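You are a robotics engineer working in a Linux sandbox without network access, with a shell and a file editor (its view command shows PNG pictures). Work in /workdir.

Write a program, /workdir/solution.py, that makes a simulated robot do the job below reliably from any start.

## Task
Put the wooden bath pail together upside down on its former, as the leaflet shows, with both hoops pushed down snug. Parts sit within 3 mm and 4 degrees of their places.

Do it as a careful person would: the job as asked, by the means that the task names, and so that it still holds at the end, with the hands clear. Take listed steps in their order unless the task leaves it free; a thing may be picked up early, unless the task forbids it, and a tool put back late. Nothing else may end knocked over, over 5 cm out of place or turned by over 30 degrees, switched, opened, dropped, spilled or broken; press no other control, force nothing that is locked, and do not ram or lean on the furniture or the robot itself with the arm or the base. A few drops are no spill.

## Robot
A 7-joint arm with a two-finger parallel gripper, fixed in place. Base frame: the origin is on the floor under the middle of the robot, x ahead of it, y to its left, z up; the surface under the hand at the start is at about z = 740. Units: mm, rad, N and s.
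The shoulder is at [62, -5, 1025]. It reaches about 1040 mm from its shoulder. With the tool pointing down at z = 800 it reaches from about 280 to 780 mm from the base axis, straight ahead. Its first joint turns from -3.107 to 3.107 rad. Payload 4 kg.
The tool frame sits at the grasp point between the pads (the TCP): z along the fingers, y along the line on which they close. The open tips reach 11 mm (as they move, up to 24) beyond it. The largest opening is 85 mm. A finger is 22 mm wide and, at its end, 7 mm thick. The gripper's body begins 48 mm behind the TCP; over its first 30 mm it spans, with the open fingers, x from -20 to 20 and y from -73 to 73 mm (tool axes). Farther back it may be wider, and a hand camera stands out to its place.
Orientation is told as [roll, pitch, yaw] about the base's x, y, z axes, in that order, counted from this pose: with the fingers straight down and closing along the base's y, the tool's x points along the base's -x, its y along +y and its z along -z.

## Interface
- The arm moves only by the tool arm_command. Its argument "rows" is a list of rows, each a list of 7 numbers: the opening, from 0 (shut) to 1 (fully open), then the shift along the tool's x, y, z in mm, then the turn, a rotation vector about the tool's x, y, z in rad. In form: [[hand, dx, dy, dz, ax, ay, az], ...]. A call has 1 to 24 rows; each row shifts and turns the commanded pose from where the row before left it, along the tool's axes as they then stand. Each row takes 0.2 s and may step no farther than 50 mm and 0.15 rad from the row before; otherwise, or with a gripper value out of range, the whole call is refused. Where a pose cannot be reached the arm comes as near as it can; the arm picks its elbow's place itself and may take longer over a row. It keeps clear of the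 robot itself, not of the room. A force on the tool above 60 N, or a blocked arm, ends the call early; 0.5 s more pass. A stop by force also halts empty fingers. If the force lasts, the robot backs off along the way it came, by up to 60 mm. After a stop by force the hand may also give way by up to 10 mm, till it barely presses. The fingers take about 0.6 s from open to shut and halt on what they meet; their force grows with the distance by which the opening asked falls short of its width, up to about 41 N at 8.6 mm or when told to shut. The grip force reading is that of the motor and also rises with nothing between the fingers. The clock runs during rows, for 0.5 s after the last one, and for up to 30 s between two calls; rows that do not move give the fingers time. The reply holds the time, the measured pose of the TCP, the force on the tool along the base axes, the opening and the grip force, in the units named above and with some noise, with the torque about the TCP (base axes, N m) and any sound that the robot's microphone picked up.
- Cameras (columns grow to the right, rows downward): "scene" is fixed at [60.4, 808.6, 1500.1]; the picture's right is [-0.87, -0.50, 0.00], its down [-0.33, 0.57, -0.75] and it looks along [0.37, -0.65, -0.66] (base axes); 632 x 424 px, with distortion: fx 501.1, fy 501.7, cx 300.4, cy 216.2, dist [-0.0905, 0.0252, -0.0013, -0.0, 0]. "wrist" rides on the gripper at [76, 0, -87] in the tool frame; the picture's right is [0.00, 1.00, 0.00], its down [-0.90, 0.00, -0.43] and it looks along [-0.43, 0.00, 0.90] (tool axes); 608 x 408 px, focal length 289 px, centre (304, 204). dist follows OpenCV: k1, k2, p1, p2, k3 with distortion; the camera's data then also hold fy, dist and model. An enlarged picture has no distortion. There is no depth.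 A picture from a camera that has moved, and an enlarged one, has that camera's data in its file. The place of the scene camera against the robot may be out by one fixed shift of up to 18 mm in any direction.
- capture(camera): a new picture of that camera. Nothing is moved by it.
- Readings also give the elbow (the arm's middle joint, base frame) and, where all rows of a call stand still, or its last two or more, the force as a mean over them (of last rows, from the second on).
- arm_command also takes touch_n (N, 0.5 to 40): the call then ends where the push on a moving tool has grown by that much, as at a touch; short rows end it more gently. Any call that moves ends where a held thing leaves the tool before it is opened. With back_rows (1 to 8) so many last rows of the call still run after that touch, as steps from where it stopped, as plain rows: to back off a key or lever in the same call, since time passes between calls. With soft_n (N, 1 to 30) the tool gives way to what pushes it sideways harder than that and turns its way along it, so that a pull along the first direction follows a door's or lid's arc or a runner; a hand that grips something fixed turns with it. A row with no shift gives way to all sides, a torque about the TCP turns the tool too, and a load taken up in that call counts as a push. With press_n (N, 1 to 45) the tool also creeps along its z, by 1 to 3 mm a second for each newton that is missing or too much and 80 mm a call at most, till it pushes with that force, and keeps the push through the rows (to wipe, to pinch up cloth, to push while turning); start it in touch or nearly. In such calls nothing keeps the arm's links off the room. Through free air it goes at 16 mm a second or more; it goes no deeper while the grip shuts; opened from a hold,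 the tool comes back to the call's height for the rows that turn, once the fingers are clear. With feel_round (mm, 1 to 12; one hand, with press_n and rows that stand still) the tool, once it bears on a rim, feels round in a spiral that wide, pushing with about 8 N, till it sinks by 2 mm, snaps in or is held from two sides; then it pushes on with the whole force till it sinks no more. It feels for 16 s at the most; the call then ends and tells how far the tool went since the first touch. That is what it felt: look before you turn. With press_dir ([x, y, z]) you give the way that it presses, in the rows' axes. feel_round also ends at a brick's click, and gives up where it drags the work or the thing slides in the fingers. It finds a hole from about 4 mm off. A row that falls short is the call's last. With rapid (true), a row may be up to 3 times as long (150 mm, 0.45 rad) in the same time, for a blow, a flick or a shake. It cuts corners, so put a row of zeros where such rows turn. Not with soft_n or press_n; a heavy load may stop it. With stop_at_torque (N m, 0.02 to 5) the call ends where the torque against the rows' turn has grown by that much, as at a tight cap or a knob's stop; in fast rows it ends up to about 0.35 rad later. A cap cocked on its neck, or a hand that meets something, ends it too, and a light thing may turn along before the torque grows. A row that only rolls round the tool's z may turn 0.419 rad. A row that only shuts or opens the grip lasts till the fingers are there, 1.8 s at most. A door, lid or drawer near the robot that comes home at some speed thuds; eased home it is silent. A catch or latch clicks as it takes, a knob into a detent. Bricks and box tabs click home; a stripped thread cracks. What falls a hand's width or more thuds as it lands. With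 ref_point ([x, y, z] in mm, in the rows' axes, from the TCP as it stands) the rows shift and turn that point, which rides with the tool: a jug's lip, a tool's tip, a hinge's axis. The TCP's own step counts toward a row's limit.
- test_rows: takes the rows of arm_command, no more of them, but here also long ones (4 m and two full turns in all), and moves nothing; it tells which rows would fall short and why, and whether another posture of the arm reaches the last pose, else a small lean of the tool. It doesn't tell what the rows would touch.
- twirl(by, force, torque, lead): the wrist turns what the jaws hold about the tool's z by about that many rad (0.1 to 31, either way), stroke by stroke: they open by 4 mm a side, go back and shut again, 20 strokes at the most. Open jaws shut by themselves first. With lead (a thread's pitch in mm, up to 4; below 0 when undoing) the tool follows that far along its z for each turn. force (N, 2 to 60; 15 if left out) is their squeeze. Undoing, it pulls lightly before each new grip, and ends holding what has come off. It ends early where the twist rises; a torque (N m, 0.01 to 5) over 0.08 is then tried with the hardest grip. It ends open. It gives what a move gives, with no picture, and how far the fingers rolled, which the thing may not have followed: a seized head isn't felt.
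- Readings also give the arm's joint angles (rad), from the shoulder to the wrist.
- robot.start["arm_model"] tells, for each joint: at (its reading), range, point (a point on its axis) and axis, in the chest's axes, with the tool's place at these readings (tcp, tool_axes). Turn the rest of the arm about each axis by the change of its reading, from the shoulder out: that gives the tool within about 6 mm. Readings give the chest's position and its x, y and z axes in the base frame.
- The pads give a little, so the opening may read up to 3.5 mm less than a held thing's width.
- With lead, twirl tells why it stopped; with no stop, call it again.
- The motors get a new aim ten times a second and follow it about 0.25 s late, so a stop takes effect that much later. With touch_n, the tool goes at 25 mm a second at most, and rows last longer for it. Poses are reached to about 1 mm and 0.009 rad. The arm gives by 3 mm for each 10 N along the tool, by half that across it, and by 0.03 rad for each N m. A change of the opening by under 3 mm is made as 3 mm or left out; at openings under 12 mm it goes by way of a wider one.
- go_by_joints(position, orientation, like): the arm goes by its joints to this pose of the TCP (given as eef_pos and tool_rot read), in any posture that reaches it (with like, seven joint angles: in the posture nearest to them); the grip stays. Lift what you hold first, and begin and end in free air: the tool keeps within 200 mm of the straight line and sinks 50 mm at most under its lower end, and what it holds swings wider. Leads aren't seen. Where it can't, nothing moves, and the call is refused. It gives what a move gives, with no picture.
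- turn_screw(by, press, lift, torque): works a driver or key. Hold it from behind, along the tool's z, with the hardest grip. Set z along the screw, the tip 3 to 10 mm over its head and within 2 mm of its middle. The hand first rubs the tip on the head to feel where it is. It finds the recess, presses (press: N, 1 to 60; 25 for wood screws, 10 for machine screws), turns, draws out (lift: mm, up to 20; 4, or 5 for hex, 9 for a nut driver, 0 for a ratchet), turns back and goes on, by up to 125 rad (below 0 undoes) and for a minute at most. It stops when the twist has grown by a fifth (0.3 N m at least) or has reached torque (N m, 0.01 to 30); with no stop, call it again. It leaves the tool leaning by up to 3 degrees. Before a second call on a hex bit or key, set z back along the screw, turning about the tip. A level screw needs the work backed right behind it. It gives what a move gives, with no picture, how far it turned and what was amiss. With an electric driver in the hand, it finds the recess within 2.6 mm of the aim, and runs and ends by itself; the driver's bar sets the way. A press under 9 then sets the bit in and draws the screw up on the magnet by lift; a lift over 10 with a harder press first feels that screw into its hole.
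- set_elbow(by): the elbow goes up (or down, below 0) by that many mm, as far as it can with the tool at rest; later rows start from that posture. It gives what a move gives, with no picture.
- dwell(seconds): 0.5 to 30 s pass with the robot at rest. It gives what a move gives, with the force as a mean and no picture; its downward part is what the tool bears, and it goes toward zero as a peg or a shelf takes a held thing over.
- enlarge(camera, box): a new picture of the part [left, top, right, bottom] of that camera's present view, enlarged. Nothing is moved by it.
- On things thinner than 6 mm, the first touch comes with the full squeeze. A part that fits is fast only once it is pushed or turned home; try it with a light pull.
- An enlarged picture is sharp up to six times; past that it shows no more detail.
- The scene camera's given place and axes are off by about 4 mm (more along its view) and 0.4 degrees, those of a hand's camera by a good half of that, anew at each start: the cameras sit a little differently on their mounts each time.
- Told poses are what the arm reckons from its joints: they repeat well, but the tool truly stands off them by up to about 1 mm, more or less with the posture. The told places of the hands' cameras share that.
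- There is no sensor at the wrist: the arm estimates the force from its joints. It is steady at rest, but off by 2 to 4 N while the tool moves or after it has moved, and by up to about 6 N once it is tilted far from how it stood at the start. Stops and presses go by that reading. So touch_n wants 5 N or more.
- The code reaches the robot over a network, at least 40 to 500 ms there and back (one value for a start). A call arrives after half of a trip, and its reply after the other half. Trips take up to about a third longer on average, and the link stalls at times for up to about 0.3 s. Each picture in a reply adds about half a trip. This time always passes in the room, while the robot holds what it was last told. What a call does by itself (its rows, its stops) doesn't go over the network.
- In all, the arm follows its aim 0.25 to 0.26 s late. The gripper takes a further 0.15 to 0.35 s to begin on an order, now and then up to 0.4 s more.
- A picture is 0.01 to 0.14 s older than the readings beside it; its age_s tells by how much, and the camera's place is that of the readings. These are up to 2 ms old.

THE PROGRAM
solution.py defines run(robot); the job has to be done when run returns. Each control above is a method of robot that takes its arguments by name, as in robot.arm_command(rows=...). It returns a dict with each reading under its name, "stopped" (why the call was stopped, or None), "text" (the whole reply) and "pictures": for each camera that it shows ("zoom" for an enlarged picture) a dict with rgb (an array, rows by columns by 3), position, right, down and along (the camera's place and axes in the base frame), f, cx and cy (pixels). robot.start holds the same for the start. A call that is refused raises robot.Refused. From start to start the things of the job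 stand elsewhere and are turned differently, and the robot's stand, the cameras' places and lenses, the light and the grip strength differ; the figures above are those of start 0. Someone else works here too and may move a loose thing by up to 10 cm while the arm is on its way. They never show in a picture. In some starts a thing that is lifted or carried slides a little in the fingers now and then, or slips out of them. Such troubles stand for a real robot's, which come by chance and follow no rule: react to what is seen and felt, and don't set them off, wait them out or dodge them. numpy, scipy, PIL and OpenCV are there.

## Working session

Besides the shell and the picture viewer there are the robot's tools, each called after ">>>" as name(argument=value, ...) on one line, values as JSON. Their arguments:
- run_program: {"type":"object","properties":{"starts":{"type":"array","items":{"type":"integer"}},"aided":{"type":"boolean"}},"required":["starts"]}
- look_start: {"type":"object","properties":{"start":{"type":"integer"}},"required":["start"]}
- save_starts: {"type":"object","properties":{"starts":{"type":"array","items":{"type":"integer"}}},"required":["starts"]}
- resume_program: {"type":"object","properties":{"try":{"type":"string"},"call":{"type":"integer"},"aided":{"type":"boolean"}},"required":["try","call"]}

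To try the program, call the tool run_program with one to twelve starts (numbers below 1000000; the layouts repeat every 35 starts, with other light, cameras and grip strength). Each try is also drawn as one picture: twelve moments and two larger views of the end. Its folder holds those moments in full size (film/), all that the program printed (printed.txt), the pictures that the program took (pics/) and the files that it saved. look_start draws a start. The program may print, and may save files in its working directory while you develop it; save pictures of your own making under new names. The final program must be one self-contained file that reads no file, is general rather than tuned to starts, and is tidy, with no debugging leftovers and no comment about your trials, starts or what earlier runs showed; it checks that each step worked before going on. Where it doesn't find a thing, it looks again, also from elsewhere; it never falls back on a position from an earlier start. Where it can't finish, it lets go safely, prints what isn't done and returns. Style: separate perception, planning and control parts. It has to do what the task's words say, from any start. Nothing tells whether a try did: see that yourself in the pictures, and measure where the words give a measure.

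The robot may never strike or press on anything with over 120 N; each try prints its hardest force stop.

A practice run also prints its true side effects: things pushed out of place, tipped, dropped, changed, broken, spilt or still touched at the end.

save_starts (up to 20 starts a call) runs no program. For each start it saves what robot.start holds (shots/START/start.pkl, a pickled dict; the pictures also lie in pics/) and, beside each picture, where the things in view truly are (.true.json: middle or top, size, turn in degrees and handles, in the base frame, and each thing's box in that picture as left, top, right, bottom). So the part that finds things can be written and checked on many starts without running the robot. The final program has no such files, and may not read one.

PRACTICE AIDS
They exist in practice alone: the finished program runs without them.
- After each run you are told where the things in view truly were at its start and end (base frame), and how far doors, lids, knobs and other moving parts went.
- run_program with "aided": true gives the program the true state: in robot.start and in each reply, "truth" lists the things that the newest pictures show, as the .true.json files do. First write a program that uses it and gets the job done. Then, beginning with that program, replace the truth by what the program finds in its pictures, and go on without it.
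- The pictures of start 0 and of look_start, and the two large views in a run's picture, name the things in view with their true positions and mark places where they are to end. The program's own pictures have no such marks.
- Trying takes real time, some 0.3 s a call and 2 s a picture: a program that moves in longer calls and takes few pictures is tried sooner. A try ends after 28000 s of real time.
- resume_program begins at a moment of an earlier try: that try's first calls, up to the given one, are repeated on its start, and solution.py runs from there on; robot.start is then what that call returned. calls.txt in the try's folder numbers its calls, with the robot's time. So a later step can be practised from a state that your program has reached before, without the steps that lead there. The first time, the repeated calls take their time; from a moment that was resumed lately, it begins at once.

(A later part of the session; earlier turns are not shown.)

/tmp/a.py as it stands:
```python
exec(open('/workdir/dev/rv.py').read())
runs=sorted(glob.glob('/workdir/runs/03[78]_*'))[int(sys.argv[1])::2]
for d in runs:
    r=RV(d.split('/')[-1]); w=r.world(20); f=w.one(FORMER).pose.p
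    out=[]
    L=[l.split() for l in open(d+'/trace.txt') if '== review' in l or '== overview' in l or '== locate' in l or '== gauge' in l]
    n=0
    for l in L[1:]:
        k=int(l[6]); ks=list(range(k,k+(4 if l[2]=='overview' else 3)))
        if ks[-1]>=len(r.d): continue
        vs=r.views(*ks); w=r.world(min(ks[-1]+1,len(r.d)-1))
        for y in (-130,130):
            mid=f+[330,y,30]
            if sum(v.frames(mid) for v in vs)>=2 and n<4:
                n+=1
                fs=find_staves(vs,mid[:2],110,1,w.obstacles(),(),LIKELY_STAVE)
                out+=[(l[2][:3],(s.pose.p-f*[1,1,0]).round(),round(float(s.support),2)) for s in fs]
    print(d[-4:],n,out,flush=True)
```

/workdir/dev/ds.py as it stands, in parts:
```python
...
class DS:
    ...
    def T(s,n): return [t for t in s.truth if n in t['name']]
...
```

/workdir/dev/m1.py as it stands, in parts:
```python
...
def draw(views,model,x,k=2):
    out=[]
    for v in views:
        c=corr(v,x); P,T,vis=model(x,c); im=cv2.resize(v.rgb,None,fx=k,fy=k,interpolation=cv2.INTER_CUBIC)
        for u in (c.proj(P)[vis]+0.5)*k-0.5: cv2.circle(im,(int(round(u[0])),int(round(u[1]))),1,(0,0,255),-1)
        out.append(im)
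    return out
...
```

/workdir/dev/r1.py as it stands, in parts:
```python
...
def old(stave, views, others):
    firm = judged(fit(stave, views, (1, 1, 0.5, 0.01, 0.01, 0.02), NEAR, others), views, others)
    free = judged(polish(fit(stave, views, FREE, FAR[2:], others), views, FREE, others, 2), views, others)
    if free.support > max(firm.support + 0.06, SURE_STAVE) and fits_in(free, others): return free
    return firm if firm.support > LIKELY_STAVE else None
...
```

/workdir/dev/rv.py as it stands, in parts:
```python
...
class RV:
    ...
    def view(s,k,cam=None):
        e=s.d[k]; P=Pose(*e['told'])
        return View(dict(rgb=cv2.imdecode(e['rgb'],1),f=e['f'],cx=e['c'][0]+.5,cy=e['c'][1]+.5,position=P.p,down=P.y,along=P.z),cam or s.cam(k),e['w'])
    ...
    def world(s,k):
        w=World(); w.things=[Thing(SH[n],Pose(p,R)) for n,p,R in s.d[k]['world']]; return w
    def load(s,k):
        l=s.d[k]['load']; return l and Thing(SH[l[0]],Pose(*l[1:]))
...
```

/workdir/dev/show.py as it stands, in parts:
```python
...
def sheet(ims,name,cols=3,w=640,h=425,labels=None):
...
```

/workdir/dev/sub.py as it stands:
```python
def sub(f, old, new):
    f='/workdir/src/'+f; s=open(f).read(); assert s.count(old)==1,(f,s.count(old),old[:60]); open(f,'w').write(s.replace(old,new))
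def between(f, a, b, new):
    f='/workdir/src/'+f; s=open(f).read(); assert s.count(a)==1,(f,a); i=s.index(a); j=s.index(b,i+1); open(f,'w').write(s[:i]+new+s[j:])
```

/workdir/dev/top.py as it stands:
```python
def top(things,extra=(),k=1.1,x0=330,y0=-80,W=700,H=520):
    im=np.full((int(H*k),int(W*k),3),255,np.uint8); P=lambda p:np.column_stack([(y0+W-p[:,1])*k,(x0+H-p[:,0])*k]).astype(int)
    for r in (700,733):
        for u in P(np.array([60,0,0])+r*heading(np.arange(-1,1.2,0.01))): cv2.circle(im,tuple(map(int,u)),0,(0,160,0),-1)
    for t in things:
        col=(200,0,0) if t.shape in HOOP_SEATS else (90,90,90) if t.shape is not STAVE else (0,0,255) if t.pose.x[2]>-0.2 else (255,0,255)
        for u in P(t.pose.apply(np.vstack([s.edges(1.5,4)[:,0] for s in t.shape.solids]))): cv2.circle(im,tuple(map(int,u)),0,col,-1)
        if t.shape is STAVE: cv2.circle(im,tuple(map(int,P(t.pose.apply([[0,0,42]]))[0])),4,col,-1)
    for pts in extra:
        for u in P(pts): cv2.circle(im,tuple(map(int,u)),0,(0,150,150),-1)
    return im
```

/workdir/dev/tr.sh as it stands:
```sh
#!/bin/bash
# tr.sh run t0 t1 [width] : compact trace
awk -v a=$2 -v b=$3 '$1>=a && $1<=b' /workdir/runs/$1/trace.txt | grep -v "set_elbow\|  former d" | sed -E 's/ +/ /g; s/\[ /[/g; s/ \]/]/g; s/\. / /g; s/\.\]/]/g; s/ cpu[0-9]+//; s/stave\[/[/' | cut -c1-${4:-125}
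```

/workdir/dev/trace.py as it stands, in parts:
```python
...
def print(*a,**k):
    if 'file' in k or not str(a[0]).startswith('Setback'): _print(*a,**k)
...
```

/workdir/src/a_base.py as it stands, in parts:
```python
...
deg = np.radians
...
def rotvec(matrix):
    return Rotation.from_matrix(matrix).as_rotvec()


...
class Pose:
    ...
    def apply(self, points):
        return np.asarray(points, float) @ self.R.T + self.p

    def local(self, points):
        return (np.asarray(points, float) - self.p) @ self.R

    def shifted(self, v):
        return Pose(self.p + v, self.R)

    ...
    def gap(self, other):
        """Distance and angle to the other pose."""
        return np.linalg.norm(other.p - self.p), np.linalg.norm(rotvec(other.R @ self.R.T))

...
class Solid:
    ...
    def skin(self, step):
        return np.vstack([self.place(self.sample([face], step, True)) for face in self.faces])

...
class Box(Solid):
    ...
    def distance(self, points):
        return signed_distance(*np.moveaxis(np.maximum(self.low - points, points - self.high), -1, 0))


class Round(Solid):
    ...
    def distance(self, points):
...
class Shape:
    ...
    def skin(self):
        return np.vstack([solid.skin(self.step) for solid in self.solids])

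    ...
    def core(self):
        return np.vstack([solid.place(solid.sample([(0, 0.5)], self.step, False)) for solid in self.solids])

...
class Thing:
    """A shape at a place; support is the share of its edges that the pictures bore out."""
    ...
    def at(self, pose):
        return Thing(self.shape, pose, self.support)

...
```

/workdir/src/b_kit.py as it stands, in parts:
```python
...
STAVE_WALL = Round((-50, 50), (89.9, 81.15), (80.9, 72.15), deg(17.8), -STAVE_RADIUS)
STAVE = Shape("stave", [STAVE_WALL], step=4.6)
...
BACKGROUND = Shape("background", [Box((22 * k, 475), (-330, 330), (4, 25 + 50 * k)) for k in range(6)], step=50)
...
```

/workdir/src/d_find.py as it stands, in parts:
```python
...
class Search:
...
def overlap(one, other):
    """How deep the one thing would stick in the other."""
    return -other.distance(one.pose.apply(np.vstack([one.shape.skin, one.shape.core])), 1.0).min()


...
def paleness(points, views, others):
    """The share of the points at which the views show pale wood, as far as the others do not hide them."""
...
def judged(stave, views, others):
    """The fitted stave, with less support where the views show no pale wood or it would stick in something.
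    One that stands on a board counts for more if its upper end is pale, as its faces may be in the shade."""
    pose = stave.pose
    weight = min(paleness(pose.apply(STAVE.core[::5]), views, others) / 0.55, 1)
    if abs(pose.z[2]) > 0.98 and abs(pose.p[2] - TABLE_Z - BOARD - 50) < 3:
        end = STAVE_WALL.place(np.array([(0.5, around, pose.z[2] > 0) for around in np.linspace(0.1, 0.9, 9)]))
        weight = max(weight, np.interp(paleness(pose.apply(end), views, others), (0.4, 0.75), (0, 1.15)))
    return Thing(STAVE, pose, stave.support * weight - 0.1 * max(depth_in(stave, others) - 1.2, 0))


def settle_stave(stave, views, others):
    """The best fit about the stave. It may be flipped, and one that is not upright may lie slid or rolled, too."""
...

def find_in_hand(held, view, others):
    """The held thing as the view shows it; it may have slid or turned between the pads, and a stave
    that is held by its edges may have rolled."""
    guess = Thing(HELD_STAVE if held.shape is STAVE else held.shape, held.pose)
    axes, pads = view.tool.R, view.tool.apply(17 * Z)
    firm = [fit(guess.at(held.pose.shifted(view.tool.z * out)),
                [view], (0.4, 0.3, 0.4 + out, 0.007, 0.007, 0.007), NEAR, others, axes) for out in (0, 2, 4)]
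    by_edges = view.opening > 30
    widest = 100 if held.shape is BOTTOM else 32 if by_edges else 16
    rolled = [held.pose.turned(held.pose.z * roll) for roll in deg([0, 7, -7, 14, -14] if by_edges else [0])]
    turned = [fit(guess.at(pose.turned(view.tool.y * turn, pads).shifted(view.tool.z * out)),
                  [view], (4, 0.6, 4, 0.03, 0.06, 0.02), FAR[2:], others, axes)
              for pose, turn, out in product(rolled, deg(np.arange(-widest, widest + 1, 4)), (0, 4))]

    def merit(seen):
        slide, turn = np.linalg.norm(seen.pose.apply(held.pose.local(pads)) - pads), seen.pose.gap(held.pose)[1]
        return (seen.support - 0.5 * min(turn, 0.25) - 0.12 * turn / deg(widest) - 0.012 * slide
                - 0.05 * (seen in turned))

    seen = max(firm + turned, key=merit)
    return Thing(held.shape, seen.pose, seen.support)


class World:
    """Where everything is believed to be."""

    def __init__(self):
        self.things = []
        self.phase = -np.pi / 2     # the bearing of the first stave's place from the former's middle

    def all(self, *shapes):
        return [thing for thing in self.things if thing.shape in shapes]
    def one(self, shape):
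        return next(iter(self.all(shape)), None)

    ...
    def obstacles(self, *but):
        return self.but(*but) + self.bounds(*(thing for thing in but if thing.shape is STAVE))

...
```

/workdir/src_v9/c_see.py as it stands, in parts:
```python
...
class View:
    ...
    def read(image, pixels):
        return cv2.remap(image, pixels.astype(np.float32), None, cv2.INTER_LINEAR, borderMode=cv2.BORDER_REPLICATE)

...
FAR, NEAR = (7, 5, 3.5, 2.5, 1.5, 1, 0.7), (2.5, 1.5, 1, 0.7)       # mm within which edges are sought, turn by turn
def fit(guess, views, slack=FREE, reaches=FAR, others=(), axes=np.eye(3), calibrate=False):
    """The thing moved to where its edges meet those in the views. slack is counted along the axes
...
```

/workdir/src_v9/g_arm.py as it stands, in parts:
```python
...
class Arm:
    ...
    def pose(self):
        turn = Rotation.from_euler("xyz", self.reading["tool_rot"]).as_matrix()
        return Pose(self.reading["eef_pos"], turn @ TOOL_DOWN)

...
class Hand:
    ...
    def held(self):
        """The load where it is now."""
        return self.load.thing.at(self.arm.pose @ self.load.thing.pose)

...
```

```bash
cd /workdir && python3 - <<'E'
s=open('/tmp/a.py').read()
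s=s.replace("round(float(s.support),2))","round(float(s.support),2),ring(s,vs,w.obstacles()))")
s=s.replace("runs=sorted","""def ring(s,vs,o):
    P=[(0,y,z) for y in(-36,36) for z in range(-50,51,10)]+[(0,y,z) for z in(-58,58) for y in range(-25,26,10)]
    return round(float(paleness(s.pose.apply(P),vs,o)),2)
runs=sorted""")
open('/tmp/a.py','w').write(s)
E
(OMP_NUM_THREADS=1 python3 /tmp/a.py 0 > /tmp/o0 2>&1 &  OMP_NUM_THREADS=1 python3 /tmp/a.py 1 > /tmp/o1 2>&1; wait); cat /tmp/o0 /tmp/o1 | sed -E 's/array\(\[ *([0-9]+)[^)]*\)/\1/g' | grep -v " \[\]"; dev/tr.sh 038_start1017 355 470 140
```

```text
1016 4 [('ove', 308, 0.41, 0.43), ('ove', 303, 0.57, 0.61), ('ove', 306, 0.44, 0.56), ('loc', 304, 0.66, 0.43)]
1018 4 [('ove', 296, 0.37, 0.47)]
1020 1 [('ove', 285, 0.4, 0.47)]
1005 1 [('ove', 361, 0.47, 0.65)]
1009 2 [('ove', 252, 0.56, 0.44)]
1018 3 [('ove', 315, 0.45, 0.49)]
1013 4 [('ove', 361, 0.4, 0.42), ('ove', 317, 0.42, 0.34), ('ove', 317, 0.47, 0.5)]
1015 3 [('ove', 287, 0.48, 0.5), ('ove', 305, 0.5, 0.36), ('ove', 287, 0.47, 0.47)]
1017 4 [('ove', 351, 0.48, 0.39), ('ove', 352, 0.44, 0.52), ('ove', 384, 0.43, 0.52), ('ove', 352, 0.43, 0.52)]
1023 4 [('ove', 352, 0.8, 0.73), ('ove', 303, 0.46, 0.43)]
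1013 3 [('ove', 380, 0.38, 0.51), ('ove', 317, 0.42, 0.39), ('ove', 368, 0.63, 0.53)]
1017 4 [('ove', 361, 0.43, 0.39), ('ove', 350, 0.41, 0.46), ('ove', 362, 0.41, 0.38), ('ove', 356, 0.47, 0.35)]
1023 4 [('rev', 221, 0.74, 0.06), ('ove', 221, 0.7, 0.12)]
356 confirm [471.2 447.4 795.8] t0.4 s0.86 y-176 d [-0 0.3 -0]
356 take open30 w9.3 cost0.2 z [-9 -1 -100] at [-4.3 0 64.4]
359 ease None [0.1 -0.1 -0.3] F [-0.3 0.7 3.4]
364 holding 9.2 9.2
364 == set_stave_down call 219 pic 62
368 inhand [448.4 124.3 832.1] t1.0 s0.84 y100 d [-0.5 -0.1 0.3] [-0.1 -0.2 -0]
374 ease None [-0 -0.2 1] F [-0.5 -2.5 3.3]
375 ease None [0.3 -0.4 1.1] F [-1.1 -0.8 5.8]
376 ease None [2.4 -1 6] F [0.8 -1.7 15]
376 inhand [395.1 41 810.8] t1.3 s0.73 r76.9 y162 d [-0 -0.1 5.9] [-0.2 0.1 -0.1]
376 SETBACK the stave has not gone down into the groove
376 == recover call 228 pic 65
378 == set_stave_down call 229 pic 65
382 inhand [473.6 321.5 846.4] t0.7 s0.49 y-176 d [-0.1 -0.2 0.2] [-0.3 0 -0.1]
387 ease None [-0.1 -0.8 0.2] F [-0.4 0.9 2.2]
388 ease None [0.1 -0.5 -0.6] F [0.3 -1.1 0.9]
388 STOP 236 arm_command stopped in row 4: the force on the tool changed by as much as was aske [487.0, 321.6, 877.9] [-1.8, 1.0, 1.7] 9.5
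390 STOP 237 arm_command stopped in row 3: the force on the tool changed by as much as was aske [487.0, 321.5, 877.9] [-0.9, 1.1, 1.8] 9.5
391 ease None [3.8 -0.4 10.9] F [-0.9 1.1 1.8]
391 SETBACK something is in the way
391 == recover call 237 pic 66
393 == set_stave_down call 238 pic 66
396 inhand [473.4 342.3 846.7] t0.7 s0.48 y-177 d [-0.1 -0.1 -0.1] [-0.1 0 -0]
400 ease None [0.6 0.4 -0.6] F [-0.7 0 0]
402 ease None [0.2 0.2 -0.5] F [-0.4 0.7 0.4]
402 STOP 245 arm_command stopped in row 4: the force on the tool changed by as much as was aske [486.1, 343.5, 877.4] [-1.4, 0.5, 0.5] 9.5
403 STOP 246 arm_command stopped in row 3: the force on the tool changed by as much as was aske [485.4, 343.1, 877.5] [-1.2, 1.2, 0.7] 9.5
404 ease None [3.3 0.2 10.9] F [-1.2 1.2 0.7]
404 SETBACK something is in the way
404 == recover call 246 pic 67
406 == put_back call 247 pic 67
412 ease None [3.7 -0.3 9.4] F [1.5 -0.5 12.7]
412 put [475.2 447.7 806.2] t0.3 s0.48 y-176
416 == check_boards call 251 pic 67
416 == overview call 251 pic 67
429 put hoop board[567.8 -272.4 746] t0.0 s0.53
429 put rack[555.3 326.6 746] t0.0 s0.44
429 == review call 259 pic 71
442 put rack[555.3 326.6 746] t0.0 s0.44
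442 put [411.3 443.7 795.8] t0.4 s0.88 y-176
442 put [551.4 415.9 751.3] t94.9 s0.62 y26 hollow
442 found [516.3 450.4 773.4] t99.9 s0.75 y2 up
442 == check_boards call 265 pic 74
442 == overview call 265 pic 74
459 put hoop board[567.8 -272.4 746] t0.0 s0.53
459 put rack[555.3 326.6 746] t0.0 s0.44
459 == review call 273 pic 78
470 put rack[555.3 326.6 746] t0.0 s0.44
470 put [411.6 443.7 795.9] t0.2 s0.87 y-176
470 put [551 416.7 751.4] t95.0 s0.74 y56 hollow
470 put [516.5 450.3 773.6] t100.0 s0.78 y1 up
470 == review call 279 pic 81
```

```bash
cd /workdir && python3 dev/rv.py 038_start1017 "[63,64,65,66]" 2 750; sed -n 220,240p runs/038_start1017/calls.txt | cut -c1-200
```

```text
220 367.5 s arm_command
221 367.6 s enlarge
222 367.9 s enlarge
223 369.8 s arm_command
224 372.4 s arm_command
225 373.8 s arm_command
226 375.0 s arm_command
227 376.0 s arm_command
228 376.1 s enlarge
229 378.5 s arm_command
230 382.5 s arm_command
231 382.6 s enlarge
232 384.5 s arm_command
233 385.6 s arm_command
234 387.4 s arm_command
235 388.4 s arm_command
236 389.8 s arm_command
237 391.1 s arm_command
238 393.1 s arm_command
239 395.6 s arm_command
240 395.7 s enlarge
```

View /workdir/v/a.png

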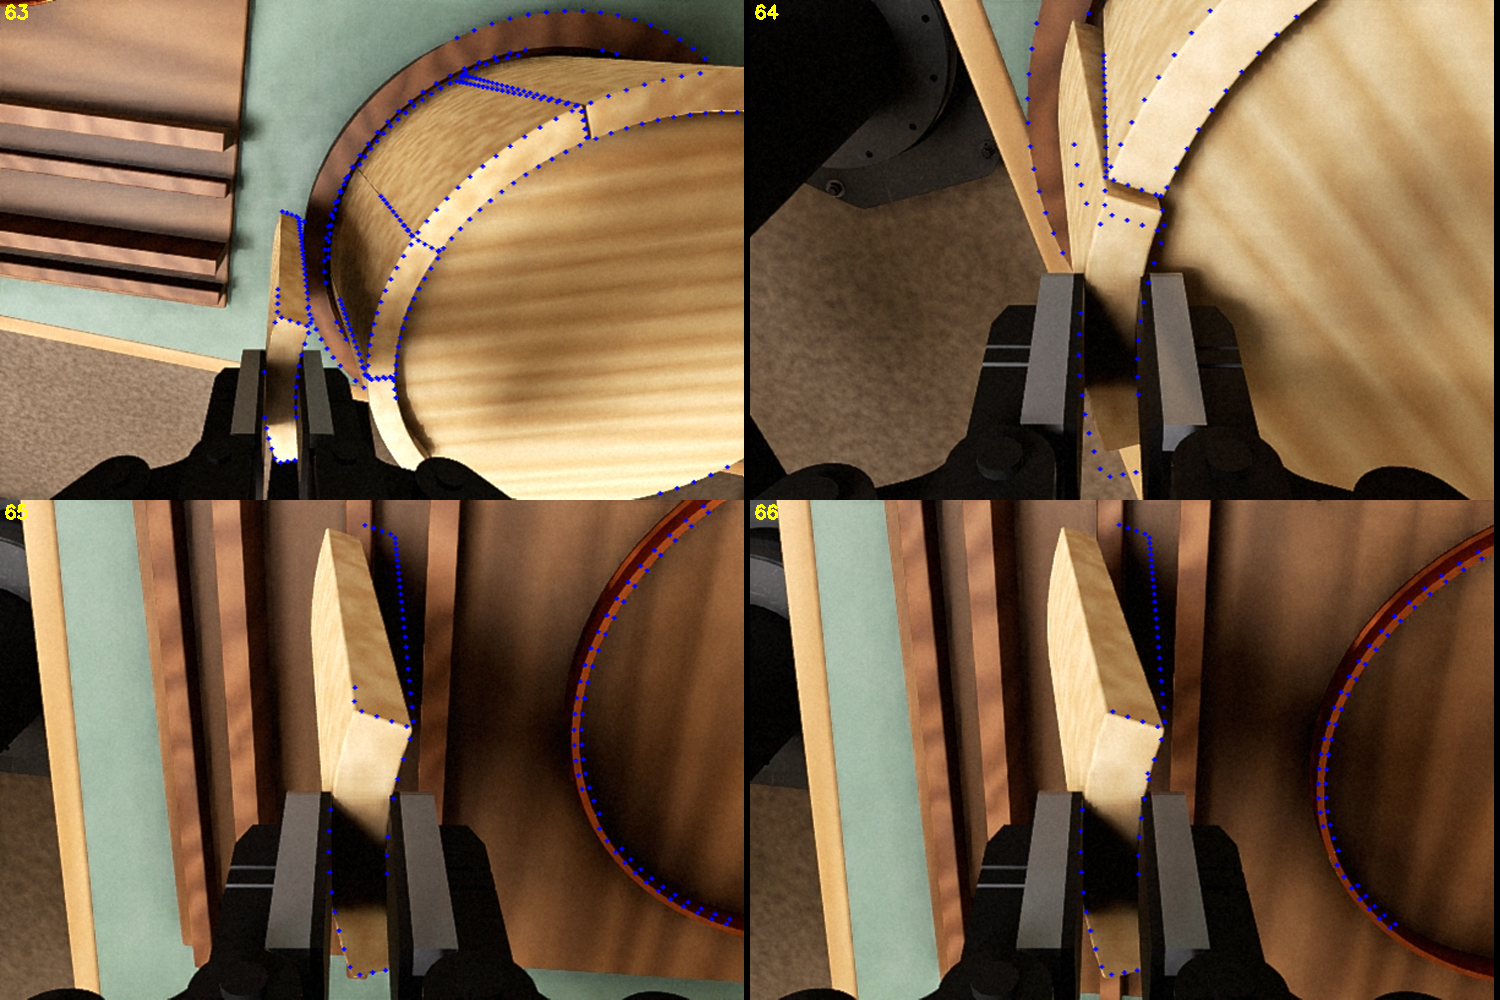

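```bash
cd /workdir && python3 - <<'E'
exec(open('/workdir/dev/sub.py').read())
sub('d_find.py','''    One that stands on a board counts for more if its upper end is pale, as its faces may be in the shade."""
''','''    One that stands on a board counts for more if its upper end is pale, as its faces may be in the shade.
    One in the background has to stand out from what is round it, or it is a part of the leaflet."""
''')
sub('d_find.py','''(0.4, 0.75), (0, 1.15)))
''','''(0.4, 0.75), (0, 1.15)))
    if any(other.shape is BACKGROUND and overlap(stave, other.at(other.pose.shifted(-22 * Z))) > 0 for other in others):
        rim = Box((0, 0), (-36, 36), (-58, 58)).skin(10)
        weight *= np.interp(paleness(pose.apply(rim[STAVE_WALL.distance(rim) > 7]), views, others), (0.33, 0.5), (1, 0))
''')
sub('d_find.py','''    """The held thing as the view shows it; it may have slid or turned between the pads, and a stave
    that is held by its edges may have rolled."""''','''    """The held thing as the view shows it; it may have slid or turned between the pads. A stave
    that is held by its edges may have rolled, and one that is held by its faces may have tipped."""''')
sub('d_find.py','''    turned = [fit(guess.at(pose.turned(''','''    if held.shape is STAVE and not by_edges:
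        rolled += [held.pose.turned(view.tool.x * tip, pads) for tip in deg([4, -4])]
    turned = [fit(guess.at(pose.turned(''')
E
cat > /tmp/b.py <<'E'
exec(open('/workdir/dev/rv.py').read())
new=find_in_hand
s=open('/workdir/src_v9/d_find.py').read(); exec(s[s.index('def find_in_hand'):s.index('class World')]); old=find_in_hand
n=0;T=0
for d in sorted(glob.glob('/workdir/runs/03[78]_*'))[int(sys.argv[1])::2]:
    r=RV(d.split('/')[-1])
    for k,e in enumerate(r.d):
        l=r.load(k)
        if l and l.shape is STAVE and not (r.d[k-1]['load'] and np.allclose(r.d[k-1]['q'],e['q'],atol=2e-3)):
            v=r.view(k); h=l.at(v.tool@l.pose); o=r.world(k).things
            a=old(h,v,o); t=time.time(); b=new(h,v,o); T+=time.time()-t; n+=1
            if a.pose.gap(b.pose)[0]>0.2 or b.support<0.62: print(d[-13:],k,round(a.support,2),round(b.support,2),v.tool.R.T@(b.pose.p-h.pose.p),np.degrees(v.tool.R.T@rotvec(b.pose.R@h.pose.R.T)),round(v.opening))
print(n,T/n)
E
(OMP_NUM_THREADS=1 python3 /tmp/b.py 0 > /tmp/o0 2>&1 &  OMP_NUM_THREADS=1 python3 /tmp/b.py 1 > /tmp/o1 2>&1; wait); cat /tmp/o0 /tmp/o1;  (OMP_NUM_THREADS=1 python3 /tmp/a.py 0 > /tmp/o0 2>&1 &  OMP_NUM_THREADS=1 python3 /tmp/a.py 1 > /tmp/o1 2>&1; wait); cat /tmp/o0 /tmp/o1 | sed -E 's/array\(\[ *([0-9]+)[^)]*\)/\1/g' | grep -v " \[\]"
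```

```text
037_start1022 48 0.49 0.61 [10.86  3.72  0.47] [-4.07  9.22  0.4 ] 9
038_start1018 59 0.54 0.54 [-0.14 -0.08  1.19] [-0.15  0.19 -0.09] 9
038_start1018 64 0.48 0.48 [0.2  0.04 6.16] [-0.07  0.18 -0.03] 9
038_start1018 72 0.6 0.6 [-0.37 -0.22  0.87] [-0.08 -0.19 -0.2 ] 9
156 0.7678689712133163
038_start1017 65 0.5 0.77 [-0.7  -4.23  0.09] [ 4.67 -0.43 -0.06] 9
038_start1017 66 0.48 0.65 [ 3.59  3.68 -3.26] [-4.44  2.08  0.05] 10
168 0.8135322119508471
1016 4 [('loc', 304, 0.56, 0.32)]
1009 2 [('ove', 252, 0.45, 0.44)]
1013 4 [('ove', 363, 0.39, 0.32), ('ove', 317, 0.42, 0.34)]
1015 3 [('ove', 286, 0.48, 0.36), ('ove', 305, 0.49, 0.36)]
1017 4 [('ove', 351, 0.47, 0.39), ('ove', 363, 0.38, 0.36)]
1023 4 [('ove', 296, 0.45, 0.32)]
1013 3 [('ove', 372, 0.51, 0.3), ('ove', 372, 0.44, 0.38)]
1017 4 [('ove', 362, 0.36, 0.39), ('ove', 356, 0.41, 0.37)]
1023 4 [('rev', 221, 0.74, 0.06), ('ove', 221, 0.7, 0.12)]
```

```bash
cd /workdir && sed -i 's/(0.33, 0.5), (1, 0))/(0.2, 0.45), (1, 0))/' src/d_find.py && cat > /tmp/c.py <<'E'
exec(open('/workdir/dev/rv.py').read())
s=open('/workdir/src/d_find.py').read(); exec(s[s.index('def find_in_hand'):s.index('class World')].replace("    seen = max(firm + turned, key=merit)","""    for b in sorted(firm+turned,key=merit)[::-1][:7]: print('  ',round(merit(b),2),round(b.support,2),view.tool.R.T@(b.pose.apply(held.pose.local(pads))-pads),np.degrees(view.tool.R.T@rotvec(b.pose.R@held.pose.R.T)),round(paleness(b.pose.apply(STAVE.core[::5]),[view],[]),2))
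    seen = max(firm + turned, key=merit)"""))
ims=[]
for run,k in (('038_start1017',65),('038_start1017',66),('037_start1022',48),('038_start1018',64),('038_start1018',59),('038_start1017',64)):
    r=RV(run); l=r.load(k); v=r.view(k); h=l.at(v.tool@l.pose); print(run,k); b=find_in_hand(h,v,r.world(k).things)
    ims.append(draw(v,[b],1,crop=False))
sheet(ims,'/workdir/v/a.png',3,540,360,list(range(6)))
E
python3 /tmp/c.py
```

```text
038_start1017 65
   0.64 0.77 [-0.31  0.12  0.08] [ 4.67 -0.43 -0.06] 0.79
   0.64 0.77 [-0.38  0.12  0.22] [ 4.67 -0.39 -0.04] 0.79
   0.64 0.77 [-0.43  0.13  0.3 ] [ 4.64 -0.42 -0.03] 0.79
   0.64 0.77 [-0.35  0.1   0.17] [ 4.56 -0.47 -0.02] 0.79
   0.63 0.76 [-0.45  0.11  0.35] [ 4.55 -0.44 -0.01] 0.79
   0.58 0.73 [-1.52  0.14  2.12] [ 4.29 -2.04  0.25] 0.74
   0.53 0.71 [-2.1   0.09  2.94] [ 3.77 -3.97  0.5 ] 0.73
038_start1017 66
   0.48 0.65 [ 1.67 -0.44 -2.85] [-4.44  2.08  0.05] 0.45
   0.47 0.48 [-0.05 -0.13 -0.33] [-0.07 -0.01 -0.  ] 0.62
   0.47 0.48 [-0.16 -0.11 -0.12] [-0.06  0.02 -0.01] 0.62
   0.47 0.48 [-0.08 -0.12 -0.28] [-0.07 -0.   -0.01] 0.62
   0.46 0.57 [ 1.41 -0.29 -2.67] [-0.28  1.69 -0.15] 0.61
   0.45 0.64 [ 2.26 -0.48 -3.79] [-4.43  3.14  0.1 ] 0.46
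   0.44 0.66 [ 2.93 -0.51 -4.87] [-4.39  3.69  0.04] 0.45
037_start1022 48
   0.36 0.61 [3.26 0.33 1.3 ] [-4.07  9.22  0.4 ] 0.93
   0.35 0.58 [ 0.35 -0.59  6.22] [-4.96  4.6   1.05] 0.93
   0.34 0.58 [1.55 0.29 3.78] [-3.83  7.65  0.82] 0.93
   0.34 0.62 [ 4.61  0.33 -0.67] [-3.95 10.48  0.31] 0.93
   0.31 0.56 [ 2.69 -0.16  2.26] [-4.23  8.23  1.08] 0.93
   0.31 0.61 [-3.94 -0.29 12.47] [-5.65 -0.03  0.63] 0.92
   0.28 0.49 [-0.43 -0.26  6.98] [-0.06  4.58 -0.68] 0.69
038_start1018 64
   0.4 0.48 [ 0.04 -0.02  6.17] [-0.07  0.18 -0.03] 0.7
   0.4 0.53 [0.08 0.04 6.09] [ 0.07  0.48 -0.22] 0.71
   0.4 0.48 [-0.07  0.    6.36] [-0.05  0.21 -0.05] 0.7
   0.37 0.51 [-0.02  0.12  6.28] [-0.14  0.39 -0.51] 0.7
   0.37 0.5 [0.14 0.09 6.01] [ 0.1   0.46 -0.41] 0.71
   0.34 0.5 [ 3.54 -0.05  1.  ] [-0.27  4.08 -0.31] 0.72
   0.31 0.5 [ 4.75 -0.31 -0.73] [-0.47  4.93 -0.35] 0.73
038_start1018 59
   0.52 0.54 [-0.3  -0.21  1.2 ] [-0.15  0.19 -0.09] 0.72
   0.52 0.54 [-0.3  -0.21  1.2 ] [-0.15  0.19 -0.09] 0.72
   0.49 0.58 [-0.65 -0.2   1.64] [-0.39  0.27 -0.6 ] 0.73
   0.49 0.57 [-0.54 -0.25  1.47] [-0.35  0.25 -0.49] 0.73
   0.49 0.57 [-0.62 -0.2   1.58] [-0.29  0.3  -0.54] 0.73
   0.48 0.56 [-0.53 -0.24  1.45] [-0.35  0.27 -0.56] 0.73
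   0.48 0.56 [-0.65 -0.24  1.64] [-0.4   0.24 -0.51] 0.73
038_start1017 64
   0.68 0.75 [0.15 0.04 5.9 ] [ 0.03 -0.06 -0.04] 0.84
   0.67 0.75 [0.05 0.06 6.11] [ 0.04 -0.04 -0.06] 0.84
   0.61 0.73 [0.41 0.02 5.59] [ 0.05  0.25 -0.31] 0.84
   0.6 0.72 [ 1.24 -0.08  4.38] [-0.07  1.01 -0.23] 0.85
   0.6 0.73 [ 2.01 -0.14  3.29] [-0.15  1.96 -0.23] 0.83
   0.57 0.74 [-1.16  0.13  7.87] [ 0.16 -1.57 -0.2 ] 0.81
   0.56 0.7 [ 2.96 -0.26  1.89] [-0.27  2.82 -0.26] 0.82
```

View /workdir/v/a.png

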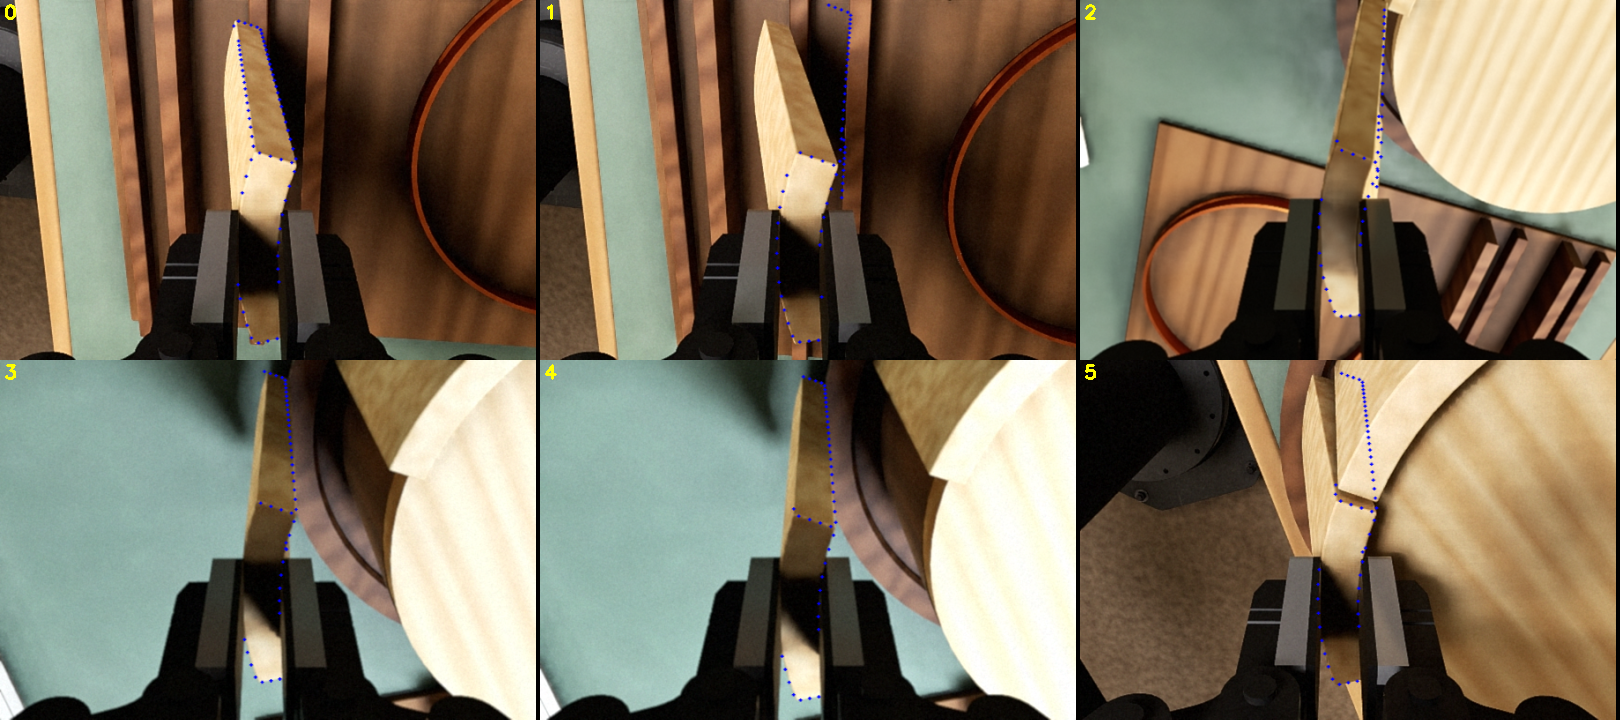

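```bash
cd /workdir && python3 - <<'E'
exec(open('/workdir/dev/sub.py').read())
between('d_find.py','''    if held.shape is STAVE and not by_edges:
        rolled +=''','class World','''    refit = partial(fit, views=[view], slack=(4, 0.6, 4, 0.03, 0.06, 0.02), reaches=FAR[2:], others=others, axes=axes)
    turned = [refit(guess.at(pose.turned(view.tool.y * turn, pads).shifted(view.tool.z * out)))
              for pose, turn, out in product(rolled, deg(np.arange(-widest, widest + 1, 4)), (0, 4))]

    def merit(seen):
        slide, turn = np.linalg.norm(seen.pose.apply(held.pose.local(pads)) - pads), seen.pose.gap(held.pose)[1]
        return (seen.support - 0.5 * min(turn, 0.25) - 0.12 * turn / deg(widest) - 0.012 * slide
                + 0.05 * (seen in firm))

    seen = max(firm + turned, key=merit)
    if held.shape is STAVE and not by_edges:
        tipped = [refit(seen.at(seen.pose.turned(view.tool.x * tip, pads))) for tip in deg([3, -3, 6, -6, 9, -9])]
        seen = max([seen] + [one for one in tipped if one.support > seen.support + 0.08],
                   key=lambda one: merit(one) + paleness(one.pose.apply(STAVE.core[::5]), [view], ()))
    return Thing(held.shape, seen.pose, seen.support)


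''')
E
sed -n '/^def find_in_hand/,/^class World/p' src/d_find.py; (OMP_NUM_THREADS=1 python3 /tmp/b.py 0 > /tmp/o0 2>&1 &  OMP_NUM_THREADS=1 python3 /tmp/b.py 1 > /tmp/o1 2>&1; wait); cat /tmp/o0 /tmp/o1
```

```text
def find_in_hand(held, view, others):
    """The held thing as the view shows it; it may have slid or turned between the pads. A stave
    that is held by its edges may have rolled, and one that is held by its faces may have tipped."""
    guess = Thing(HELD_STAVE if held.shape is STAVE else held.shape, held.pose)
    axes, pads = view.tool.R, view.tool.apply(17 * Z)
    firm = [fit(guess.at(held.pose.shifted(view.tool.z * out)),
                [view], (0.4, 0.3, 0.4 + out, 0.007, 0.007, 0.007), NEAR, others, axes) for out in (0, 2, 4)]
    by_edges = view.opening > 30
    widest = 100 if held.shape is BOTTOM else 32 if by_edges else 16
    rolled = [held.pose.turned(held.pose.z * roll) for roll in deg([0, 7, -7, 14, -14] if by_edges else [0])]
    refit = partial(fit, views=[view], slack=(4, 0.6, 4, 0.03, 0.06, 0.02), reaches=FAR[2:], others=others, axes=axes)
    turned = [refit(guess.at(pose.turned(view.tool.y * turn, pads).shifted(view.tool.z * out)))
              for pose, turn, out in product(rolled, deg(np.arange(-widest, widest + 1, 4)), (0, 4))]

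    def merit(seen):
        slide, turn = np.linalg.norm(seen.pose.apply(held.pose.local(pads)) - pads), seen.pose.gap(held.pose)[1]
        return (seen.support - 0.5 * min(turn, 0.25) - 0.12 * turn / deg(widest) - 0.012 * slide
                + 0.05 * (seen in firm))

    seen = max(firm + turned, key=merit)
    if held.shape is STAVE and not by_edges:
        tipped = [refit(seen.at(seen.pose.turned(view.tool.x * tip, pads))) for tip in deg([3, -3, 6, -6, 9, -9])]
        seen = max([seen] + [one for one in tipped if one.support > seen.support + 0.08],
                   key=lambda one: merit(one) + paleness(one.pose.apply(STAVE.core[::5]), [view], ()))
    return Thing(held.shape, seen.pose, seen.support)


class World:
037_start1022 48 0.49 0.67 [2.65 4.75 7.28] [-5.77  4.09 -0.33] 9
038_start1009 75 0.67 0.75 [-0.41  2.52  0.93] [-3.   -0.15  0.23] 10
038_start1018 59 0.54 0.54 [-0.14 -0.08  1.19] [-0.15  0.19 -0.09] 9
038_start1018 64 0.48 0.48 [0.2  0.04 6.16] [-0.07  0.18 -0.03] 9
038_start1018 72 0.6 0.6 [-0.37 -0.22  0.87] [-0.08 -0.19 -0.2 ] 9
156 0.5603459630257044
038_start1017 65 0.5 0.77 [-0.53 -4.75 -0.24] [ 4.94 -0.44  0.94] 9
038_start1017 66 0.48 0.73 [-2.31 -6.19  0.83] [ 7.05 -1.33  0.17] 10
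168 0.6264744358403342
```

```bash
cd /workdir && grep -n "pic 7[3-8] " -A9 runs/038_start1009/trace.txt | cut -c1-150 | head -40; grep -n "pic 48 " -A12 runs/037_start1022/trace.txt | cut -c1-150 | head -30; grep -h "former d" runs/038_*/trace.txt | python3 -c "
import sys,re,numpy as np
A=np.array([[float(x) for x in re.findall(r'-?\d+\.\d*',l.split('former')[1])] for l in sys.stdin])
print(len(A),np.percentile(np.hypot(A[:,0],A[:,1]),[50,90,99,100]),np.percentile(A[:,2],[0,1,10,50]))"; grep -h "STOP" runs/038_*/trace.txt | grep -v "changed by as much" | cut -c1-170
```

```text
133:472 == move_stave call 221 pic 74 cpu55
134-472    set_elbow [0.21, 1.0, -0.77, 0.73, 0.61, 1.5, 1.83] -> [0.328, 0.925, -0.318, 0.745, 0.225, 1.433, 1.984]
135-478   confirm stave[463.9 598.9 796.3] t0.5 s0.62 y-179 d [ 0.1  0.8 -0. ]
136-478   take open30 w9.3 cost3.7 z [ -9.  31. -95.] at [-4.2  4.6 66.2]
137-482   ease None [-0.   0.1 -0.5] F [0.3 0.6 0.6]
138-487   holding 9.7 9.7
139:487 == set_stave_down call 228 pic 75 cpu55
140-491   inhand stave[570.4 273.8 831.5] t0.8 s0.71 y89 d [0.  0.1 0.9] [0.1 0.  0.7]
141-491   former d[ 0.2 -0.9] s0.61
142-498   ease None [-0.2 -0.3 -0.3] F [-0.1  0.6  1.5]
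143-499   ease None [ 0.1  0.4 -0.1] F [0.2 4.1 0.7]
144-500   ease None [ 0.3 -0.2 -0.2] F [1.9 2.3 1.2]
145-500   put stave[570.7 243.9 808. ] t0.5 s0.71 r79.4 y90
146-508   put stave[570.9 243.7 808. ] t0.2 s0.85 r79.2 y90
147-508 == move_stave call 242 pic 79 cpu56
148-508 == review call 242 pic 79 cpu61
94:293 == set_stave_down call 147 pic 48 cpu26
95-293    set_elbow [0.26, 0.83, -0.71, 0.9, 0.44, 1.62, 0.81] -> [0.367, 0.777, -0.398, 0.904, 0.216, 1.578, 0.927]
96-301   inhand stave[628.5  94.1 929.5] t4.7 s0.49 r89.3 y18 d [ 3.5 -0.2  6.7] [-0.2  4.4 -0.6]
97-301   former d[ 0.3 -0.1] s0.44
98-307   ease None [-0.   0.5  0.2] F [-1.9  0.1 -0.8]
99-308   ease None [-0.1  0.7  0.1] F [ 0.1  0.6 -0.4]
100-310   ease None [0.2 0.4 0.7] F [0.3 0.9 0.4]
101-310   put stave[618.4  95.5 808. ] t0.6 s0.49 r79.7 y18
102-316   put stave[618.9  93.3 808.2] t1.5 s0.60 r79.5 y17
103-316 == review call 163 pic 52 cpu27
104-328   put stave[617.7  45.7 808.1] t0.2 s0.69 r79.4 y-20
105-328   put stave[618.7  93.4 808.3] t1.6 s0.63 r79.4 y16
106-328 == move_stave call 169 pic 55 cpu27
225 [0.36055513 0.94656922 2.05414082 3.16227766] [0.29   0.3524 0.5    0.63  ]
759   STOP 400 arm_command stopped in row 5: the held thing left the tool; the commanded pose is  [612.2, -371.3, 831.0] [0.1, 0.0, -0.3] 0.0
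338   STOP 206 arm_command stopped in row 14: the held thing left the tool; the commanded pose is [417.8, 88.2, 896.5] [-1.3, 0.9, -0.2] 0.0
772   STOP 439 arm_command stopped in row 6: the force on the tool passed its limit at 60 N (the  [371.6, 123.7, 773.9] [-0.7, -1.3, 0.2] 12.0
806   STOP 454 arm_command stopped in row 4: the held thing left the tool; the commanded pose is  [327.5, 158.4, 777.8] [0.6, -0.1, 0.3] 43.6
778   STOP 445 arm_command stopped in row 5: the held thing left the tool; the commanded pose is  [533.8, 204.4, 831.9] [-0.6, 0.1, 2.2] 0.0
271   STOP 143 arm_command stopped in row 5: the held thing left the tool; the commanded pose is  [586.5, 319.3, 897.6] [0.5, 1.0, -2.1] 0.0
462   STOP 256 arm_command stopped in row 1: the held thing left the tool; the commanded pose is  [472.8, 12.9, 896.5] [-0.9, -1.7, -0.3] 0.0
683   STOP 360 arm_command stopped in row 23: the held thing left the tool; the commanded pose is [672.8, 21.4, 897.0] [0.3, -0.5, -0.8] 0.0
471   STOP 272 arm_command stopped in row 4: the held thing left the tool; the commanded pose is  [630.0, 360.4, 818.9] [-1.5, 1.5, -1.5] 46.8
738   STOP 405 arm_command stopped in row 9: the held thing left the tool; the commanded pose is  [611.2, -203.8, 851.9] [-2.7, -0.7, -0.5] 0.0
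```

```bash
cd /workdir && python3 - <<'E'
exec(open('/workdir/dev/sub.py').read())
sub('d_find.py','seen.pose.turned(view.tool.x * tip, pads))) for tip in deg([3, -3, 6, -6, 9, -9])]','seen.pose.turned(-seen.pose.y * tip, pads))) for tip in deg([3, 6, 9])]')
sub('d_find.py','may have tipped."""','may have tipped outwards."""')
E
grep -h "former d" runs/037_*/trace.txt | python3 -c "
import sys,re,numpy as np
A=np.array([[float(x) for x in re.findall(r'-?\d+\.\d*',l.split('former')[1])] for l in sys.stdin])
print(len(A),np.percentile(np.hypot(A[:,0],A[:,1]),[50,90,99,100]),np.percentile(A[:,2],[0,1,10,50]))"; for d in runs/038_*; do echo ${d: -4} $(grep "former d" $d/trace.txt | sed -E 's/.*former d//; s/ +/ /g; s/\[ /[/; s/ \]/]/; s/ s0/ /'); done; dev/tr.sh 038_start1013 740 850 150
```

```text
233 [0.36055513 0.77713544 1.22521848 1.3892444 ] [0.32   0.3764 0.5    0.64  ]
1005 [1.8 0.2] .48 [-1.3 -0.3] .71 [-0.5 0.4] .66 [0.4 -0.1] .57 [-0.3 -0.2] .65 [-0.1 0.4] .72 [0.2 -0.3] .70 [-0.4 -0.1] .80 [0.2 -0.1] .79 [-0.4 0.6] .63 [0.1 -1.] .79 [0.2 0.2] .57 [-0.1 -0.] .50 [0.2 -0.5] .54 [0.1 -0.3] .55 [-0.5 0.6] .53 [-0.2 0.1] .54
1007 [-0.3 0.2] .57 [0.4 -0.3] .61 [-0.2 -0.3] .65 [0.2 0.2] .61 [-0.1 0.] .58 [-0. 0.5] .67 [-0.1 -0.2] .58 [-0.1 -0.1] .66 [-0. -0.1] .63 [0. -0.1] .67 [-0. 0.3] .63 [-0.3 -0.3] .62 [0.3 0.2] .55 [0.2 -0.1] .55 [0.2 0.8] .40 [-0.8 1.2] .65 [-0.2 -0.9] .63 [1. -0.6] .51 [-0.2 -0.2] .56
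1009 [-0. 0.] .36 [0.4 -0.1] .66 [-0.1 0.4] .60 [-0.1 0.1] .67 [-0.6 -0.4] .56 [0.5 0.2] .50 [0. 0.5] .72 [0.2 -0.9] .61 [-0.2 0.2] .74 [-0.1 0.] .68 [0. -0.2] .67 [0.2 0.2] .70 [0.3 -0.2] .59 [-0.2 0.2] .59 [-0. -0.1] .58 [-0.3 -0.1] .49 [0.2 -1.] .64 [0.4 -0.6] .57 [-0. -0.1] .56
1013 [-0.7 0.2] .54 [0.5 -0.2] .68 [0.5 -0.3] .62 [-0.1 0.4] .69 [0.2 0.3] .51 [-0.2 -0.] .78 [-0.1 -0.3] .66 [0.1 0.2] .48 [-0.2 -0.2] .62 [0.2 -0.1] .63 [-0. -0.1] .75 [0.1 0.4] .49 [-0.2 -0.8] .72 [0.2 0.7] .43 [-0.1 -0.4] .57 [0.1 0.2] .77 [-0.1 -0.5] .58 [0.1 0.2] .49 [-0.2 -0.2] .52 [0. -1.] .76 [0.3 -1.4] .56 [0. 0.3] .48
1016 [-0.1 0.3] .73 [0.1 -0.6] .75 [0.5 0.2] .69 [-0.5 -0.2] .72 [0.3 0.6] .63 [-0. -0.3] .78 [-0.4 0.4] .67 [0. -0.2] .76 [-0.3 -0.1] .76 [0.3 0.] .76 [-0.1 0.1] .77 [-0.1 -0.2] .79 [0.3 -0.1] .65 [-0.2 0.1] .63 [-0.3 0.3] .74 [0.8 0.3] .60 [0. -0.] .61
1017 [0.3 -0.1] .71 [-0.1 -0.4] .71 [-0. 0.2] .72 [-0.1 0.1] .76 [0.3 0.1] .64 [0. 0.1] .62 [-0.4 -0.1] .64 [0.2 0.2] .66 [-0.1 -0.] .67 [0. -0.2] .58 [-0.2 0.5] .55 [-0. -0.2] .64 [-0.8 1.7] .34 [-0.1 0.2] .42 [1.1 -2.] .50 [0.4 -0.3] .63 [0. -0.2] .74 [0.2 -0.] .72 [-0.1 0.1] .67 [0.1 -0.1] .78 [-0.1 -0.6] .63 [-0. 0.2] .67
1018 [-0.1 0.3] .53 [0.9 -0.4] .56 [-0.5 0.1] .65 [0.3 0.2] .60 [-1. 0.5] .53 [-0.2 1.3] .29 [0.3 0.3] .50 [-0. 0.] .53 [-0.2 -0.6] .72 [-0.3 0.5] .60 [-0.1 -0.3] .73 [0.7 0.2] .58 [-0.1 -0.8] .66 [0.1 -0.1] .66 [-0.4 0.4] .52 [0.3 0.3] .52 [-0.2 0.2] .57 [0.1 -0.2] .35 [0.4 0.3] .51 [0.1 0.2] .55
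1023 [0.8 0.7] .57 [-0.3 -1.] .72 [0.1 0.7] .68 [0.4 0.] .78 [-0.8 -0.1] .70 [0.3 0.2] .82 [-0.4 -0.2] .74 [0.2 -0.5] .81 [-0. 0.2] .77 [-0.2 0.] .51 [0.6 0.2] .71 [-0.5 0.1] .55 [-0.5 0.1] .54 [0.2 0.1] .52 [-0.1 -0.1] .51 [-0.1 0.2] .53
1031 [0.3 -1.6] .65 [-0.6 1.4] .71 [0.3 0.4] .70 [0.2 -0.2] .70 [-0.4 -0.1] .63 [0.4 0.5] .60 [-0.3 -0.3] .65 [-0.1 -0.3] .75 [-0.2 0.2] .75 [0.3 -0.] .70 [-0.2 0.1] .71 [0. 0.4] .45 [-0.1 0.] .78 [-0.4 0.2] .55 [0.2 0.6] .51 [0.2 0.5] .72 [0. -0.9] .59 [-0. -0.1] .52
1033 [-0.5 -1.3] .46 [0.1 1.] .63 [0.4 -0.6] .59 [-0.2 0.8] .59 [0.3 -0.4] .56 [-0.2 0.4] .57 [-0.2 -0.] .62 [-0. 0.2] .60 [0. -0.] .59 [-1.1 1.8] .39 [-0.1 0.4] .41 [1. -3.] .50 [0.2 -0.6] .60 [0.1 -0.3] .45 [0.1 0.4] .43 [-0. -0.3] .59 [-0. 0.4] .47 [-0.2 0.4] .51
1034 [-0.2 -0.1] .56 [0.4 -0.3] .49 [0.1 0.1] .63 [-0. 0.5] .60 [0.1 -0.5] .60 [-0.1 0.1] .53 [0. 0.1] .70 [-0.1 -0.1] .58 [0.1 -0.1] .70 [-0.1 0.] .63 [-0.2 -0.3] .66 [0.3 0.2] .66 [0.2 -0.] .64 [-0.3 0.4] .52 [-0.1 0.1] .59 [-0.2 0.2] .59 [0.5 -0.8] .52 [-0.1 0.2] .47
1045 [-0.3 0.9] .71 [0.4 -1.2] .70 [-0.2 0.2] .69 [0.3 0.4] .68 [0.1 -0.2] .67 [-0.2 0.4] .73 [-0.4 -0.2] .76 [0.2 0.2] .78 [-0. -0.1] .77 [-0. -0.1] .78 [-0.6 -0.4] .64 [0.6 0.4] .78 [-0.5 -0.7] .67 [0.8 0.5] .69 [-0.2 -0.3] .68 [-0.1 0.3] .54 [-0.2 0.1] .75 [0.7 0.5] .69 [-0.1 -0.] .63
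742 put [371.4 123.6 746.3] t94.9 s0.78 y11 hollow
742 == move_stave call 421 pic 123
742 == drag call 421 pic 123
747 confirm [371.2 123.9 746.2] t94.7 s0.78 y11 hollow d [-0.2 0.3 -0.1]
750 ease None [0.2 -0.4 4.2] F [-2.4 -2 10.7]
754 put [346.7 148.3 746.3] t94.9 s0.78 y11 hollow
754 == review call 427 pic 124
763 put [346.1 147.9 746.5] t95.1 s0.79 y9 hollow
763 == move_stave call 433 pic 127
763 == drag call 433 pic 127
768 confirm [346.2 148.2 746.4] t95.4 s0.79 y6 hollow d [0 0.3 -0.1]
770 STOP 437 arm_command stopped in row 3: the force on the tool changed by as much as was aske [346.5, 147.8, 776.7] [-0.4, 0.4, 1.7] 12.0
771 STOP 438 arm_command stopped in row 2: the force on the tool changed by as much as was aske [346.3, 147.9, 776.6] [-0.4, 0.3, 1.6] 12.0
772 ease None [0.4 0.1 5.1] F [-0.4 0.3 1.6]
772 STOP 439 arm_command stopped in row 6: the force on the tool passed its limit at 60 N (the [371.6, 123.7, 773.9] [-0.7, -1.3, 0.2] 12.0
776 put [370.9 123.1 746.5] t95.1 s0.79 y9 hollow
776 == review call 440 pic 128
790 put [370.6 124.6 746.2] t94.1 s0.76 y-33 hollow
790 == move_stave call 447 pic 131
801 confirm [369 126.1 746.1] t94.8 s0.76 y-34 hollow d [-1.6 1.5 -0.1]
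801 take open61 w50.1 cost4.8 z [45 -35 -82] at [-20.3 0 51.5]
804 ease None [-0 -0.6 -0.1] F [-1 0.1 1.1]
806 STOP 454 arm_command stopped in row 4: the held thing left the tool; the commanded pose is [327.5, 158.4, 777.8] [0.6, -0.1, 0.3] 43.6
808 SETBACK the stave slipped out of the fingers
808 == recover call 454 pic 132
810 == check_boards call 455 pic 132
810 == overview call 455 pic 132
825 put hoop board[493.2 -279.5 746] t0.0 s0.59
825 put rack[525.4 326.9 746] t0.0 s0.68
825 put thin hoop[592 288.9 745.7] t0.8 s0.68
825 put broad hoop[629.3 -305.1 745.1] t0.6 s0.57
825 == review call 464 pic 136
842 put rack[525.4 326.9 746] t0.0 s0.68
842 found [376.7 123.9 746] t95.2 s0.69 y-42 hollow
842 == move_stave call 470 pic 139
842 == review call 470 pic 139
```

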